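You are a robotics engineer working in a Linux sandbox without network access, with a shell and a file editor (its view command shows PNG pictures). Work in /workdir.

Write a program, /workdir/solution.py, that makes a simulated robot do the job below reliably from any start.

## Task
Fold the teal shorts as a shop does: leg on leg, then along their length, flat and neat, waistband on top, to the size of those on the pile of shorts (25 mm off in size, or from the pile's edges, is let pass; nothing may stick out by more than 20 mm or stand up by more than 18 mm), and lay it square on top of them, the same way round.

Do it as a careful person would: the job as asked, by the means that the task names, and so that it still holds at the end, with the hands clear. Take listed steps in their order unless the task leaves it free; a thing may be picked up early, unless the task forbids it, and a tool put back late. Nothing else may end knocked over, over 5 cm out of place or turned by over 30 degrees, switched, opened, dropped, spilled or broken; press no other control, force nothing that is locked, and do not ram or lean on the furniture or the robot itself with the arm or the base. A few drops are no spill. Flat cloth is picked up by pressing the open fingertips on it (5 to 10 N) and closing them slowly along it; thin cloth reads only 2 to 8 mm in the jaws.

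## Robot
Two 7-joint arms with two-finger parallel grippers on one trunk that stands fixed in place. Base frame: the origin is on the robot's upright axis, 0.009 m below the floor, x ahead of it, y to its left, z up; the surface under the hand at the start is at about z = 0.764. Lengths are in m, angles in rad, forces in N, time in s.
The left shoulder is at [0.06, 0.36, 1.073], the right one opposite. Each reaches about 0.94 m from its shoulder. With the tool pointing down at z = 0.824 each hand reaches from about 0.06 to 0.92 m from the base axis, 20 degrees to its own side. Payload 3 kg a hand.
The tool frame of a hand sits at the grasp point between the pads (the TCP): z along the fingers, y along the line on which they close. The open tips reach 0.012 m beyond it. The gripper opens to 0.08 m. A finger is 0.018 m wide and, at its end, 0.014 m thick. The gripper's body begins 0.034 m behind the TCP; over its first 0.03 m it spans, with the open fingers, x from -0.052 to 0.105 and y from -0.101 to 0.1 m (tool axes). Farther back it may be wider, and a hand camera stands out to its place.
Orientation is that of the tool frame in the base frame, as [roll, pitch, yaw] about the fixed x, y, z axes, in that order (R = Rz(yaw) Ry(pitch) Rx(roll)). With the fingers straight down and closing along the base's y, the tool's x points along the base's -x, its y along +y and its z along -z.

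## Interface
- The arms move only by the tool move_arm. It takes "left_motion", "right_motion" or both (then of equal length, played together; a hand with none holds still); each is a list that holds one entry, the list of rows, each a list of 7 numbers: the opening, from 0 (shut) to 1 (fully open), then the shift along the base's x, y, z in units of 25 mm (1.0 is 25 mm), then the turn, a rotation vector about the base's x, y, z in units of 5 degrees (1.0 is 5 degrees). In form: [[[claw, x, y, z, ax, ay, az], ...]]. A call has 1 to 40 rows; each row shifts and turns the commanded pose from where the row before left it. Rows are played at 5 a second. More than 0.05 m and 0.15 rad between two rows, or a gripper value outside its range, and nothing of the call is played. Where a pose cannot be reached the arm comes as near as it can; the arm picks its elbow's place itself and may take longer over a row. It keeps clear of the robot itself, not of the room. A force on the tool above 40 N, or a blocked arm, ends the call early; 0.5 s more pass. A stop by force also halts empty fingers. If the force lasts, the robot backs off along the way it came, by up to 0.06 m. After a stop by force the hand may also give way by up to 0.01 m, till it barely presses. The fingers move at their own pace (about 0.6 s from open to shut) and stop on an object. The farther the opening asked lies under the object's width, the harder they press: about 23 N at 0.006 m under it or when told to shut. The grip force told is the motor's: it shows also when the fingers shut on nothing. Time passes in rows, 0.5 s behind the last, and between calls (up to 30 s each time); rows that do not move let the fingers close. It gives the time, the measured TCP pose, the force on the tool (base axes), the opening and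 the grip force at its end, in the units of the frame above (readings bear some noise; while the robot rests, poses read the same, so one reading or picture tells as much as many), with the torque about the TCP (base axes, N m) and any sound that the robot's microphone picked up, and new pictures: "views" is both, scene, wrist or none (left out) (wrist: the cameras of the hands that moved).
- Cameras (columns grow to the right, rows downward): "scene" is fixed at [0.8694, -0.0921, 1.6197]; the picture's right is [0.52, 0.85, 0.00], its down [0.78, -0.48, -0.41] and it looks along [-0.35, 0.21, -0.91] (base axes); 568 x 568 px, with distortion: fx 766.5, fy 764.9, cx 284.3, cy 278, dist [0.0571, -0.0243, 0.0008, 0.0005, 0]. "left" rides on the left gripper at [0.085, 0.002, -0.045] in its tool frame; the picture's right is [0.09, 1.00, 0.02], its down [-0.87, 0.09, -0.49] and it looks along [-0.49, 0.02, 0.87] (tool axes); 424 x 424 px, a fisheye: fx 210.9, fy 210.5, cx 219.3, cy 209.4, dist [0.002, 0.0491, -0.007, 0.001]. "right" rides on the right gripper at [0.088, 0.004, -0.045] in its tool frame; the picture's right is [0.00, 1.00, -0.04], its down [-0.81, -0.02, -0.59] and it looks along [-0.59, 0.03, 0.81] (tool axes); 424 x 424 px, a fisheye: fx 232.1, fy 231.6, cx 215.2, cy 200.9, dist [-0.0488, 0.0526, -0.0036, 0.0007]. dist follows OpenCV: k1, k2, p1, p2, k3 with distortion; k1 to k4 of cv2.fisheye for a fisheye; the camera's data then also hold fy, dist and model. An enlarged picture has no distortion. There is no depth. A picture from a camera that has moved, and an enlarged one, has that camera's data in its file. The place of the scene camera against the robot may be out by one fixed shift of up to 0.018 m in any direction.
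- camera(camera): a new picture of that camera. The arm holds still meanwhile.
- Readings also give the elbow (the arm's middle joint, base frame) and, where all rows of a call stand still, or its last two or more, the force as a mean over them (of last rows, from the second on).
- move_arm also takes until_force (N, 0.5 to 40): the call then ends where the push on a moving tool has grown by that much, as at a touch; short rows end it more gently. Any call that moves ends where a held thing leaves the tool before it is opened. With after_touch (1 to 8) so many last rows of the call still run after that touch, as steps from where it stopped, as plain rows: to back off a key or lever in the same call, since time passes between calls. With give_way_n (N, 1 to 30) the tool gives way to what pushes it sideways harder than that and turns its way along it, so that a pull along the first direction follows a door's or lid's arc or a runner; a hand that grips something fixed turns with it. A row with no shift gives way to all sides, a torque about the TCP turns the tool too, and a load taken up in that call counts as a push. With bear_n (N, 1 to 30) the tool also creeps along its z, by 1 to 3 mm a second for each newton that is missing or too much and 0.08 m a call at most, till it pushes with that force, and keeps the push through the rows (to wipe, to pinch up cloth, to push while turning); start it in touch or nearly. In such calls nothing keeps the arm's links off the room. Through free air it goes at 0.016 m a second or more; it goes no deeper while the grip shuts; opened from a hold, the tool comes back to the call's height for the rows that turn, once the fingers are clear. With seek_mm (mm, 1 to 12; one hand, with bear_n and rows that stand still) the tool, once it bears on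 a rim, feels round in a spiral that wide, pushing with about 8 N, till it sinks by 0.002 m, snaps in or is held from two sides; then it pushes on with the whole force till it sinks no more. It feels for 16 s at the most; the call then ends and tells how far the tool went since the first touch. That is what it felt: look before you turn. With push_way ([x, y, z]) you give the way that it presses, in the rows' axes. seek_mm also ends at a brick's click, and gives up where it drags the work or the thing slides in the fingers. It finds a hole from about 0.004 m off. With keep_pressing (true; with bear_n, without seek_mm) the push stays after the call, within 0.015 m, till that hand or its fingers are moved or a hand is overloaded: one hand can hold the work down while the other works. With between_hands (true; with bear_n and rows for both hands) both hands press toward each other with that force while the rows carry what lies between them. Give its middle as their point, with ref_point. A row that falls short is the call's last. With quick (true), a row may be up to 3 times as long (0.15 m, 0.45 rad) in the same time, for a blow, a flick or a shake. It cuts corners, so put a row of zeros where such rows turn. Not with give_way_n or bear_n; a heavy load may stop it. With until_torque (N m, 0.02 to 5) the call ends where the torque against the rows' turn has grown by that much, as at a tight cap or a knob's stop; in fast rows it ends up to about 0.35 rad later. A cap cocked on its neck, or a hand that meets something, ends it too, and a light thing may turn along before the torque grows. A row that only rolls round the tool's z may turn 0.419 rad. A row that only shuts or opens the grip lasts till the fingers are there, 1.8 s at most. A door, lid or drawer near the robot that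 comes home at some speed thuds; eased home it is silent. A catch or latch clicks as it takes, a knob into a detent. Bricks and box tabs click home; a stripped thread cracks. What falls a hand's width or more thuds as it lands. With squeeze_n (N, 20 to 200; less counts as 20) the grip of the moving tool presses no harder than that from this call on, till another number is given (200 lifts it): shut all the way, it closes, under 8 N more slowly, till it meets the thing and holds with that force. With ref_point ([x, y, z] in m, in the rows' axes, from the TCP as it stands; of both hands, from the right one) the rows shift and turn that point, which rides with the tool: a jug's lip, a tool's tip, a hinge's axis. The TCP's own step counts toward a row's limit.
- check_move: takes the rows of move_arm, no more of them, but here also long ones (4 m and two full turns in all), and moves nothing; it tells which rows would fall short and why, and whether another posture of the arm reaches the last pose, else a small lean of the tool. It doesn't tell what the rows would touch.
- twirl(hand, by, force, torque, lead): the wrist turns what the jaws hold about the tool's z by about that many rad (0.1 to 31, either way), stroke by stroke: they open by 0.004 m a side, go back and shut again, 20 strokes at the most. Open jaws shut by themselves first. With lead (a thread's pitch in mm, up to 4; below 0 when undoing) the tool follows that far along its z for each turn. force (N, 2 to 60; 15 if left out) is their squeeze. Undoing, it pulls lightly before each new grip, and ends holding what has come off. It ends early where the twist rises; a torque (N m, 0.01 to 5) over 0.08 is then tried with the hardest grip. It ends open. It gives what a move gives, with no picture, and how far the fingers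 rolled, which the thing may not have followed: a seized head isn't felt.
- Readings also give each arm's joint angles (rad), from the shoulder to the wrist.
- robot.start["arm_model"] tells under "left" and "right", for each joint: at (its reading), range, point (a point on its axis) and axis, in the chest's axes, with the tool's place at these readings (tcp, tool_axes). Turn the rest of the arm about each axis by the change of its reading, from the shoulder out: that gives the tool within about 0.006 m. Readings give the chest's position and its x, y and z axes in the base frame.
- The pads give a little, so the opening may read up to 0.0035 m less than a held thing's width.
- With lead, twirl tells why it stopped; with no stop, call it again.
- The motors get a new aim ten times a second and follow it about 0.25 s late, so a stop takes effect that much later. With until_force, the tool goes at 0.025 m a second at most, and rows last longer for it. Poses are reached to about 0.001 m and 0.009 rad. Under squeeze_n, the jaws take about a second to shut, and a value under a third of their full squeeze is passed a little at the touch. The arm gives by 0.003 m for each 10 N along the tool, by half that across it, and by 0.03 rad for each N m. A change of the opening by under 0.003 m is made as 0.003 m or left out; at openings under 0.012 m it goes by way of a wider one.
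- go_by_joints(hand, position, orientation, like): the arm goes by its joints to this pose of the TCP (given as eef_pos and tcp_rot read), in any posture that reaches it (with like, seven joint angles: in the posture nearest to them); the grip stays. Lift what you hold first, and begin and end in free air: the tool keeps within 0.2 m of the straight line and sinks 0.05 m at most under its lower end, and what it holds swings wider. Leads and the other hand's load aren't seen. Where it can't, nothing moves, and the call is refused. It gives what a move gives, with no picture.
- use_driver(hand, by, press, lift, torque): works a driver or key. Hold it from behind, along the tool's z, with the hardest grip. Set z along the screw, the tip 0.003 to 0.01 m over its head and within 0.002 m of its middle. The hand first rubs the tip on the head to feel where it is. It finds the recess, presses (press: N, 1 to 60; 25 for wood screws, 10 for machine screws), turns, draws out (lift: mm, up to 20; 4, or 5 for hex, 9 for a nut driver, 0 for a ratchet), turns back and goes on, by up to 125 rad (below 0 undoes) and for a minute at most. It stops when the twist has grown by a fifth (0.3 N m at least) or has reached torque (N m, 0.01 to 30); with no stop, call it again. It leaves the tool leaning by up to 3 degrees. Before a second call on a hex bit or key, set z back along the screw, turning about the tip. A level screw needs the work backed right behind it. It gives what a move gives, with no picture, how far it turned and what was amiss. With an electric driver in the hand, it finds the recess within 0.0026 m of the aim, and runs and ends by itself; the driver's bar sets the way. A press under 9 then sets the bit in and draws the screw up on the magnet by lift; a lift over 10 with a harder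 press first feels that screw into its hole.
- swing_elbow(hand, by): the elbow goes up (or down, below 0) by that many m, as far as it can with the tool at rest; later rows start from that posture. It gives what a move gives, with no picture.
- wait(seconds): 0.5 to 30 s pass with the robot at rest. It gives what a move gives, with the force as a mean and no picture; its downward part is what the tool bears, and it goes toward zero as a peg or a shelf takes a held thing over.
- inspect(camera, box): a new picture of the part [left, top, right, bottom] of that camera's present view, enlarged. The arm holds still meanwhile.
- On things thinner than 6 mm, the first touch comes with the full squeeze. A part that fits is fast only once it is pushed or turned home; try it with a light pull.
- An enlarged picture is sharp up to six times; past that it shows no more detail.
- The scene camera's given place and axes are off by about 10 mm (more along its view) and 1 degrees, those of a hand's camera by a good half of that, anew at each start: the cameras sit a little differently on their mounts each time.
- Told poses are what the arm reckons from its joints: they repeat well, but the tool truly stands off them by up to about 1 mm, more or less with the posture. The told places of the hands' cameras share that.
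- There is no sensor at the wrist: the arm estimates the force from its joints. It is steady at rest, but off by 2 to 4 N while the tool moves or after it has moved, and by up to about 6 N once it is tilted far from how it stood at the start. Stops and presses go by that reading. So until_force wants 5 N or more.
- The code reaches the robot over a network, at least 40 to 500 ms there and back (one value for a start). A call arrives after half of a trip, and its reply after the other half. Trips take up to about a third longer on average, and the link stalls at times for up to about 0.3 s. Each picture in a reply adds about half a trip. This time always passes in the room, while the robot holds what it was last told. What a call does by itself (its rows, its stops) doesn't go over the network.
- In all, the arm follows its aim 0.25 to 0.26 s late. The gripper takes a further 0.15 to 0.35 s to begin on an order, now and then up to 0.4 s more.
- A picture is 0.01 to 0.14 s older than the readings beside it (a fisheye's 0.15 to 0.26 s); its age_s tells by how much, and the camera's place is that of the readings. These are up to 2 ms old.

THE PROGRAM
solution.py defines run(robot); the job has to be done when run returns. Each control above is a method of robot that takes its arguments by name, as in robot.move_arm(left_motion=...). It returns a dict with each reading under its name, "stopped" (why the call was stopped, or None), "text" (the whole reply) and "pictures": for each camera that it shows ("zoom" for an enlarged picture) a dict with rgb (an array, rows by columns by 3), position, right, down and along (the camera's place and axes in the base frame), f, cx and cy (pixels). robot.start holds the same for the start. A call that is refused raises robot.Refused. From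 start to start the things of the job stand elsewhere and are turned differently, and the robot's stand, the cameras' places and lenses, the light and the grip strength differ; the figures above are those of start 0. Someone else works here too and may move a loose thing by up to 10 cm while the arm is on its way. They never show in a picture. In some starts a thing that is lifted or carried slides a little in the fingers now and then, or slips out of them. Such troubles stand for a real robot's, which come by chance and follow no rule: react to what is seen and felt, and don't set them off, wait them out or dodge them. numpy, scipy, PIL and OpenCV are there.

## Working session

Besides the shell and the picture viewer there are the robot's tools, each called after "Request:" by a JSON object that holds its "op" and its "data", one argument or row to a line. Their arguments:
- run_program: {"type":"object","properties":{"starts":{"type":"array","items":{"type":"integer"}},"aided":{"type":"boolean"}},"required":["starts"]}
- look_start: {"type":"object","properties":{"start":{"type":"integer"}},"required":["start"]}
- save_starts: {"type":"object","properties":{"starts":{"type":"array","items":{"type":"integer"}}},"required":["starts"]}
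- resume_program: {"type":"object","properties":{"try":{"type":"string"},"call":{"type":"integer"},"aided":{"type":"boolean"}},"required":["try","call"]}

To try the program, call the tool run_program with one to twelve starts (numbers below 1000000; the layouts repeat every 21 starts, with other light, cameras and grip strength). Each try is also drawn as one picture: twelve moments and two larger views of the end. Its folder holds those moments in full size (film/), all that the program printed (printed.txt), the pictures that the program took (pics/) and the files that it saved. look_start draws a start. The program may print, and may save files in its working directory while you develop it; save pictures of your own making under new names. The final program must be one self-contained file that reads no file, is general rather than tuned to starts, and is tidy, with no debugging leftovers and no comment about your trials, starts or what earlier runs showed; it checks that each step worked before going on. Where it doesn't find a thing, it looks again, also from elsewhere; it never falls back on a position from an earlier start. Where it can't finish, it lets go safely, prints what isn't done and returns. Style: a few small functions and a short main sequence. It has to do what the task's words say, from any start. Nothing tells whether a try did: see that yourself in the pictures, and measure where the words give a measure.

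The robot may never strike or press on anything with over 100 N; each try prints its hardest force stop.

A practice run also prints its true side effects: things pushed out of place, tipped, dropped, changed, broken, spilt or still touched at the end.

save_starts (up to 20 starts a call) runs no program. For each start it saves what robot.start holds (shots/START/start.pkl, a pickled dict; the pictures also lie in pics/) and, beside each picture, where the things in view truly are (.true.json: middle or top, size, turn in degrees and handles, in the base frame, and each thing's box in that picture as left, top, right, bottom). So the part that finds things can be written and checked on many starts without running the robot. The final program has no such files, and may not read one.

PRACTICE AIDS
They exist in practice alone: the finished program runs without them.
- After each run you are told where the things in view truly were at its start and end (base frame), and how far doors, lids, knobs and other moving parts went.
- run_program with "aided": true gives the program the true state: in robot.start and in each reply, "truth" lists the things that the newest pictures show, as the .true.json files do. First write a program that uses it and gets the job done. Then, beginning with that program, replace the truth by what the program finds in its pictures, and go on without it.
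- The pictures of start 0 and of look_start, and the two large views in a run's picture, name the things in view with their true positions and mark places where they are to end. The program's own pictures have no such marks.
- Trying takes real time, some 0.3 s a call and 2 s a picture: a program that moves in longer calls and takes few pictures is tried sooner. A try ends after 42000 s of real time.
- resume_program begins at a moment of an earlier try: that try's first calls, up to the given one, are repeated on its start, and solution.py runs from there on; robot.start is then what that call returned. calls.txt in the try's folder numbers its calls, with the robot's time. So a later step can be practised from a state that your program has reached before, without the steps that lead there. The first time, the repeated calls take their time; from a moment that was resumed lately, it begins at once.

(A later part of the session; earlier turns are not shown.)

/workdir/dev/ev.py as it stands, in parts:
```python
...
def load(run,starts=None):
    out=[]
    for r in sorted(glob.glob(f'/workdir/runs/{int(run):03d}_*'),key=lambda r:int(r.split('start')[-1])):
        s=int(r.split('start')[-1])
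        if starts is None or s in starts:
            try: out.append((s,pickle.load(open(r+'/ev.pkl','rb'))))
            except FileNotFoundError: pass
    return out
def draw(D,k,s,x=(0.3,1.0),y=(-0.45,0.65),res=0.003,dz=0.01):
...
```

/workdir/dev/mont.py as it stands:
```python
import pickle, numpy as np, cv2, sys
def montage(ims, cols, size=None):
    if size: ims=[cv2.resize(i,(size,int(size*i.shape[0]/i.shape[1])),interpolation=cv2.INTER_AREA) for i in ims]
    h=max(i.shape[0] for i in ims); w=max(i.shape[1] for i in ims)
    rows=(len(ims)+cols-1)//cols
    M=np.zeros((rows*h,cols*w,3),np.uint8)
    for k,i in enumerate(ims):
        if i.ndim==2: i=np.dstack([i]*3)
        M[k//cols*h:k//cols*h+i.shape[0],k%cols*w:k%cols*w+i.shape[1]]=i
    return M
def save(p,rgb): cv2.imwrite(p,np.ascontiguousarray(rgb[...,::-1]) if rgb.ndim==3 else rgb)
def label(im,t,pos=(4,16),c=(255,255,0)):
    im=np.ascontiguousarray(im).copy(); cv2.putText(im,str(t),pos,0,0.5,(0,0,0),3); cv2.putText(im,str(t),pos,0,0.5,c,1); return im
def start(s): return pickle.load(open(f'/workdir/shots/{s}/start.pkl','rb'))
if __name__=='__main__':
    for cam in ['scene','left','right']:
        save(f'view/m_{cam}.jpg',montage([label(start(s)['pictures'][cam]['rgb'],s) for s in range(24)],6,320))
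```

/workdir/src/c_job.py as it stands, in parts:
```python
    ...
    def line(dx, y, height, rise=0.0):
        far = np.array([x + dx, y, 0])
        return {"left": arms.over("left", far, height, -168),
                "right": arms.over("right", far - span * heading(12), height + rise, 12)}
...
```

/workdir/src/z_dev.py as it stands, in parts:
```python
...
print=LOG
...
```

```bash
cd /workdir && for s in 2 15 3 8 12 4 13 18; do echo "== $s"; grep -E 'pinch/grip|stretch' runs/038_start$s/log.txt | head -6 | cut -d' ' -f1,3-13; done; python dev/ev.py 38 'f=take_corners' 'sl=[0,1]' starts=[1,2,3,13,15,18] res=0.002 cols=6 'x=(0.48,0.9)' 'y=(-0.08,0.45)'
```

```text
== 2
#14 take_corners/pinch/grip l(0.642 0.305 0.782) F12 w8.0 r(0.645 0.092 0.780) F5 w8.0
#15 spread/stretch l(0.638 0.306 0.942) F1 w2.5 r(0.642 0.091 0.942) F2 w0.0
EXC 487), ('spread', 416), ('stretch', 380), ('move', 269)] Trouble('the cloth slipped out
== 15
#14 take_corners/pinch/grip l(0.648 0.274 0.773) F12 w5.4 r(0.672 0.060 0.770) F6 w8.8
#15 spread/stretch l(0.647 0.274 0.904) F5 w5.1 r(0.672 0.058 0.904) F2 w0.0
EXC 487), ('spread', 416), ('stretch', 380), ('move', 269)] Trouble('the cloth slipped out
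== 3
#14 take_corners/pinch/grip l(0.612 0.291 0.788) F3 w2.5 r(0.614 0.074 0.788) F1 w0.0
#21 take_corners/pinch/grip l(0.612 0.291 0.788) F5 w2.5 r(0.620 0.075 0.788) F3 w0.0
#28 take_corners/pinch/grip l(0.612 0.291 0.788) F3 w2.5 r(0.627 0.079 0.787) F2 w0.0
== 8
#14 take_corners/pinch/grip l(0.639 0.334 0.779) F9 w7.4 r(0.626 0.114 0.776) F5 w7.4
#15 spread/stretch l(0.578 0.305 1.276) F3 w4.1 r(0.580 0.103 1.277) F2 w7.0
#16 spread/stretch l(0.579 0.466 1.278) F4 w4.1 r(0.580 -0.059 1.281) F4 w7.0
#27 take_corners/pinch/grip l(0.806 0.424 0.778) F7 w7.0 r(0.793 -0.014 0.781) F6 w3.4
#28 spread/stretch l(0.805 0.424 0.902) F2 w0.0 r(0.792 -0.014 0.908) F1 w3.4
EXC 487), ('spread', 416), ('stretch', 380), ('move', 269)] Trouble('the cloth slipped out
== 12
#14 take_corners/pinch/grip l(0.572 0.381 0.772) F9 w5.0 r(0.589 0.172 0.771) F6 w5.0
#15 spread/stretch l(0.579 0.374 1.269) F3 w4.6 r(0.580 0.172 1.268) F4 w4.3
#16 spread/stretch l(0.580 0.525 1.272) F4 w4.6 r(0.580 0.019 1.273) F3 w4.3
#27 take_corners/pinch/grip l(0.821 0.539 0.769) F3 w7.6 r(0.816 0.070 0.786) F2 w2.0
#28 spread/stretch l(0.822 0.539 0.890) F1 w0.0 r(0.816 0.070 0.909) F3 w2.0
EXC 487), ('spread', 416), ('stretch', 380), ('move', 269)] Trouble('the cloth slipped out
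== 4
#14 take_corners/pinch/grip l(0.626 0.375 0.766) F13 w4.2 r(0.636 0.165 0.763) F5 w8.0
#15 spread/stretch l(0.578 0.373 1.259) F3 w4.0 r(0.580 0.172 1.261) F3 w4.0
#16 spread/stretch l(0.579 0.521 1.261) F2 w4.0 r(0.579 0.024 1.264) F1 w4.0
#27 take_corners/pinch/grip l(0.808 0.534 0.762) F2 w5.6 r(0.802 0.066 0.774) F1 w0.0
#34 take_corners/pinch/grip l(0.808 0.534 0.763) F5 w1.8 r(0.809 0.073 0.778) F2 w0.0
#41 take_corners/pinch/grip l(0.808 0.534 0.763) F5 w1.8 r(0.816 0.078 0.780) F1 w0.0
== 13
#14 take_corners/pinch/grip l(0.633 0.271 0.782) F10 w7.9 r(0.628 0.056 0.779) F6 w4.0
#15 spread/stretch l(0.578 0.291 1.276) F3 w6.6 r(0.580 0.088 1.278) F2 w3.6
#16 spread/stretch l(0.578 0.336 1.278) F3 w6.6 r(0.580 0.042 1.280) F2 w3.6
#27 take_corners/pinch/grip l(0.738 0.399 0.777) F1 w3.3 r(0.761 0.161 0.793) F2 w0.0
#34 take_corners/pinch/grip l(0.738 0.399 0.777) F2 w3.3 r(0.772 0.160 0.797) F5 w0.0
#41 take_corners/pinch/grip l(0.738 0.399 0.777) F2 w3.3 r(0.774 0.161 0.801) F6 w0.0
== 18
#14 take_corners/pinch/grip l(0.673 0.299 0.769) F10 w5.3 r(0.647 0.086 0.765) F6 w4.6
#15 spread/stretch l(0.578 0.291 1.262) F3 w5.0 r(0.580 0.090 1.266) F1 w4.3
#16 spread/stretch l(0.578 0.447 1.266) F5 w5.0 r(0.579 -0.067 1.270) F3 w4.3
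#27 take_corners/pinch/grip l(0.872 0.486 0.772) F4 w6.9 r(0.815 -0.013 0.774) F3 w6.6
#28 spread/stretch l(0.580 0.421 1.266) F3 w3.6 r(0.579 -0.041 1.268) F2 w5.9
#29 spread/stretch l(0.580 0.447 1.268) F2 w4.0 r(0.579 -0.067 1.269) F3 w5.9
```

View /workdir/view/a.jpg

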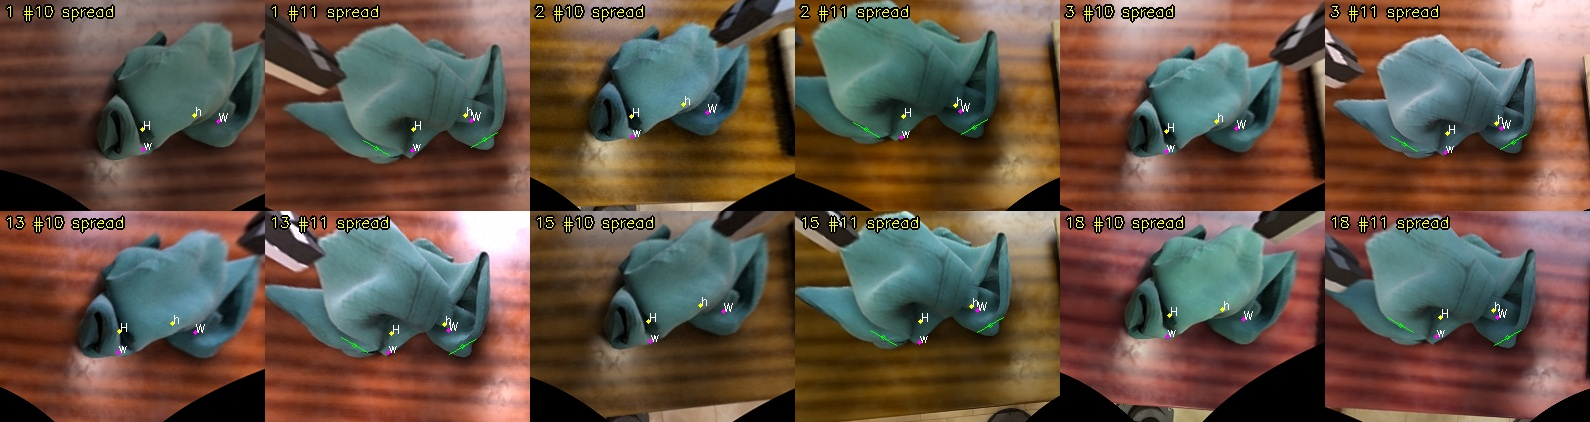

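```bash
cd /workdir && for r in 037 038; do for s in 0 1 2 3 4 5 8 12 13 15 17 18; do echo $r $s $(grep -E '^#4 ' runs/${r}_start$s/log.txt | cut -d' ' -f4-7,14-30); done; done | sort -k2,2n; python - <<'E'
import sys; sys.path[:0]=['dev','.']
from ev import *
ims=[]
for run in (37,38):
  for s,D in load(run):
    print(run,s,np.round(D['edge'],3),end=' | ')
    if s in (18,17,0):
        k=[k for k,e in enumerate(D['ev']) if e[0]=='pic'][0]
        im=draw(D,k,s,(0.25,0.75),(-0.1,0.7),0.003,0); e=D['edge']
        cv2.line(im,*[(int((0.7-y)/0.003),int((0.75-e[0]-e[1]*y)/0.003)) for y in (-0.1,0.7)],(0,255,0),1); ims.append(im)
save('view/a.jpg',montage(ims,6))
E
```

```text
037 0 l(0.621 0.463 0.775) F1 stopped in row 13 (left hand): the force on the tool changed by as much as was
038 0 l(0.621 0.463 0.775) F1 stopped in row 13 (left hand): the force on the tool changed by as much as was
037 1 l(0.620 0.412 0.758) F1 stopped in row 21 (left hand): the force on the tool changed by as much as was
038 1 l(0.620 0.409 0.758) F1 stopped in row 21 (left hand): the force on the tool changed by as much as was
037 2 l(0.620 0.499 0.775) F3 stopped in row 12 (left hand): the force on the tool changed by as much as was
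038 2 l(0.620 0.499 0.775) F3 stopped in row 12 (left hand): the force on the tool changed by as much as was
037 3 l(0.620 0.478 0.772) F2 stopped in row 13 (left hand): the force on the tool changed by as much as was
038 3 l(0.620 0.478 0.787) F4 stopped in row 6 (left hand): the force on the tool changed by as much as was
037 4 l(0.621 0.586 0.758) F3 stopped in row 20 (left hand): the force on the tool changed by as much as was
038 4 l(0.621 0.586 0.758) F3 stopped in row 20 (left hand): the force on the tool changed by as much as was
037 5 l(0.620 0.474 0.758) F2 stopped in row 21 (left hand): the force on the tool changed by as much as was
038 5 l(0.620 0.474 0.758) F2 stopped in row 21 (left hand): the force on the tool changed by as much as was
037 8 l(0.621 0.535 0.772) F1 stopped in row 14 (left hand): the force on the tool changed by as much as was
038 8 l(0.621 0.533 0.772) F1 stopped in row 14 (left hand): the force on the tool changed by as much as was
037 12 l(0.621 0.595 0.765) F2 stopped in row 17 (left hand): the force on the tool changed by as much as was
038 12 l(0.621 0.595 0.765) F2 stopped in row 17 (left hand): the force on the tool changed by as much as was
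037 13 l(0.621 0.460 0.774) F2 stopped in row 13 (left hand): the force on the tool changed by as much as was
038 13 l(0.620 0.460 0.774) F1 stopped in row 13 (left hand): the force on the tool changed by as much as was
037 15 l(0.619 0.466 0.765) F2 stopped in row 17 (left hand): the force on the tool changed by as much as was
038 15 l(0.620 0.466 0.765) F3 stopped in row 18 (left hand): the force on the tool changed by as much as was
037 17 l(0.621 0.599 0.764) F3 stopped in row 19 (left hand): the force on the tool changed by as much as was
038 17 l(0.621 0.599 0.764) F3 stopped in row 19 (left hand): the force on the tool changed by as much as was
037 18 l(0.620 0.481 0.761) F3 stopped in row 19 (left hand): the force on the tool changed by as much as was
038 18 l(0.620 0.481 0.761) F2 stopped in row 21 (left hand): the force on the tool changed by as much as was
37 0 [ 0.477 -0.12 ] | 37 1 [ 0.451 -0.09 ] | 37 2 [0.443 0.045] | 37 3 [ 0.449 -0.03 ] | 37 4 [ 0.491 -0.105] | 37 5 [0.436 0.06 ] | 37 8 [0.454 0.03 ] | 37 12 [ 0.423 -0.045] | 37 13 [0.452 0.045] | 37 15 [0.456 0.   ] | 37 17 [ 0.512 -0.12 ] | 37 18 [0.412 0.21 ] | 38 0 [ 0.477 -0.12 ] | 38 1 [ 0.451 -0.09 ] | 38 2 [0.443 0.045] | 38 3 [ 0.449 -0.03 ] | 38 4 [ 0.491 -0.105] | 38 5 [0.436 0.06 ] | 38 8 [0.45  0.045] | 38 12 [ 0.423 -0.045] | 38 13 [0.457 0.03 ] | 38 15 [0.456 0.   ] | 38 17 [ 0.512 -0.12 ] | 38 18 [0.412 0.21 ] | 
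```

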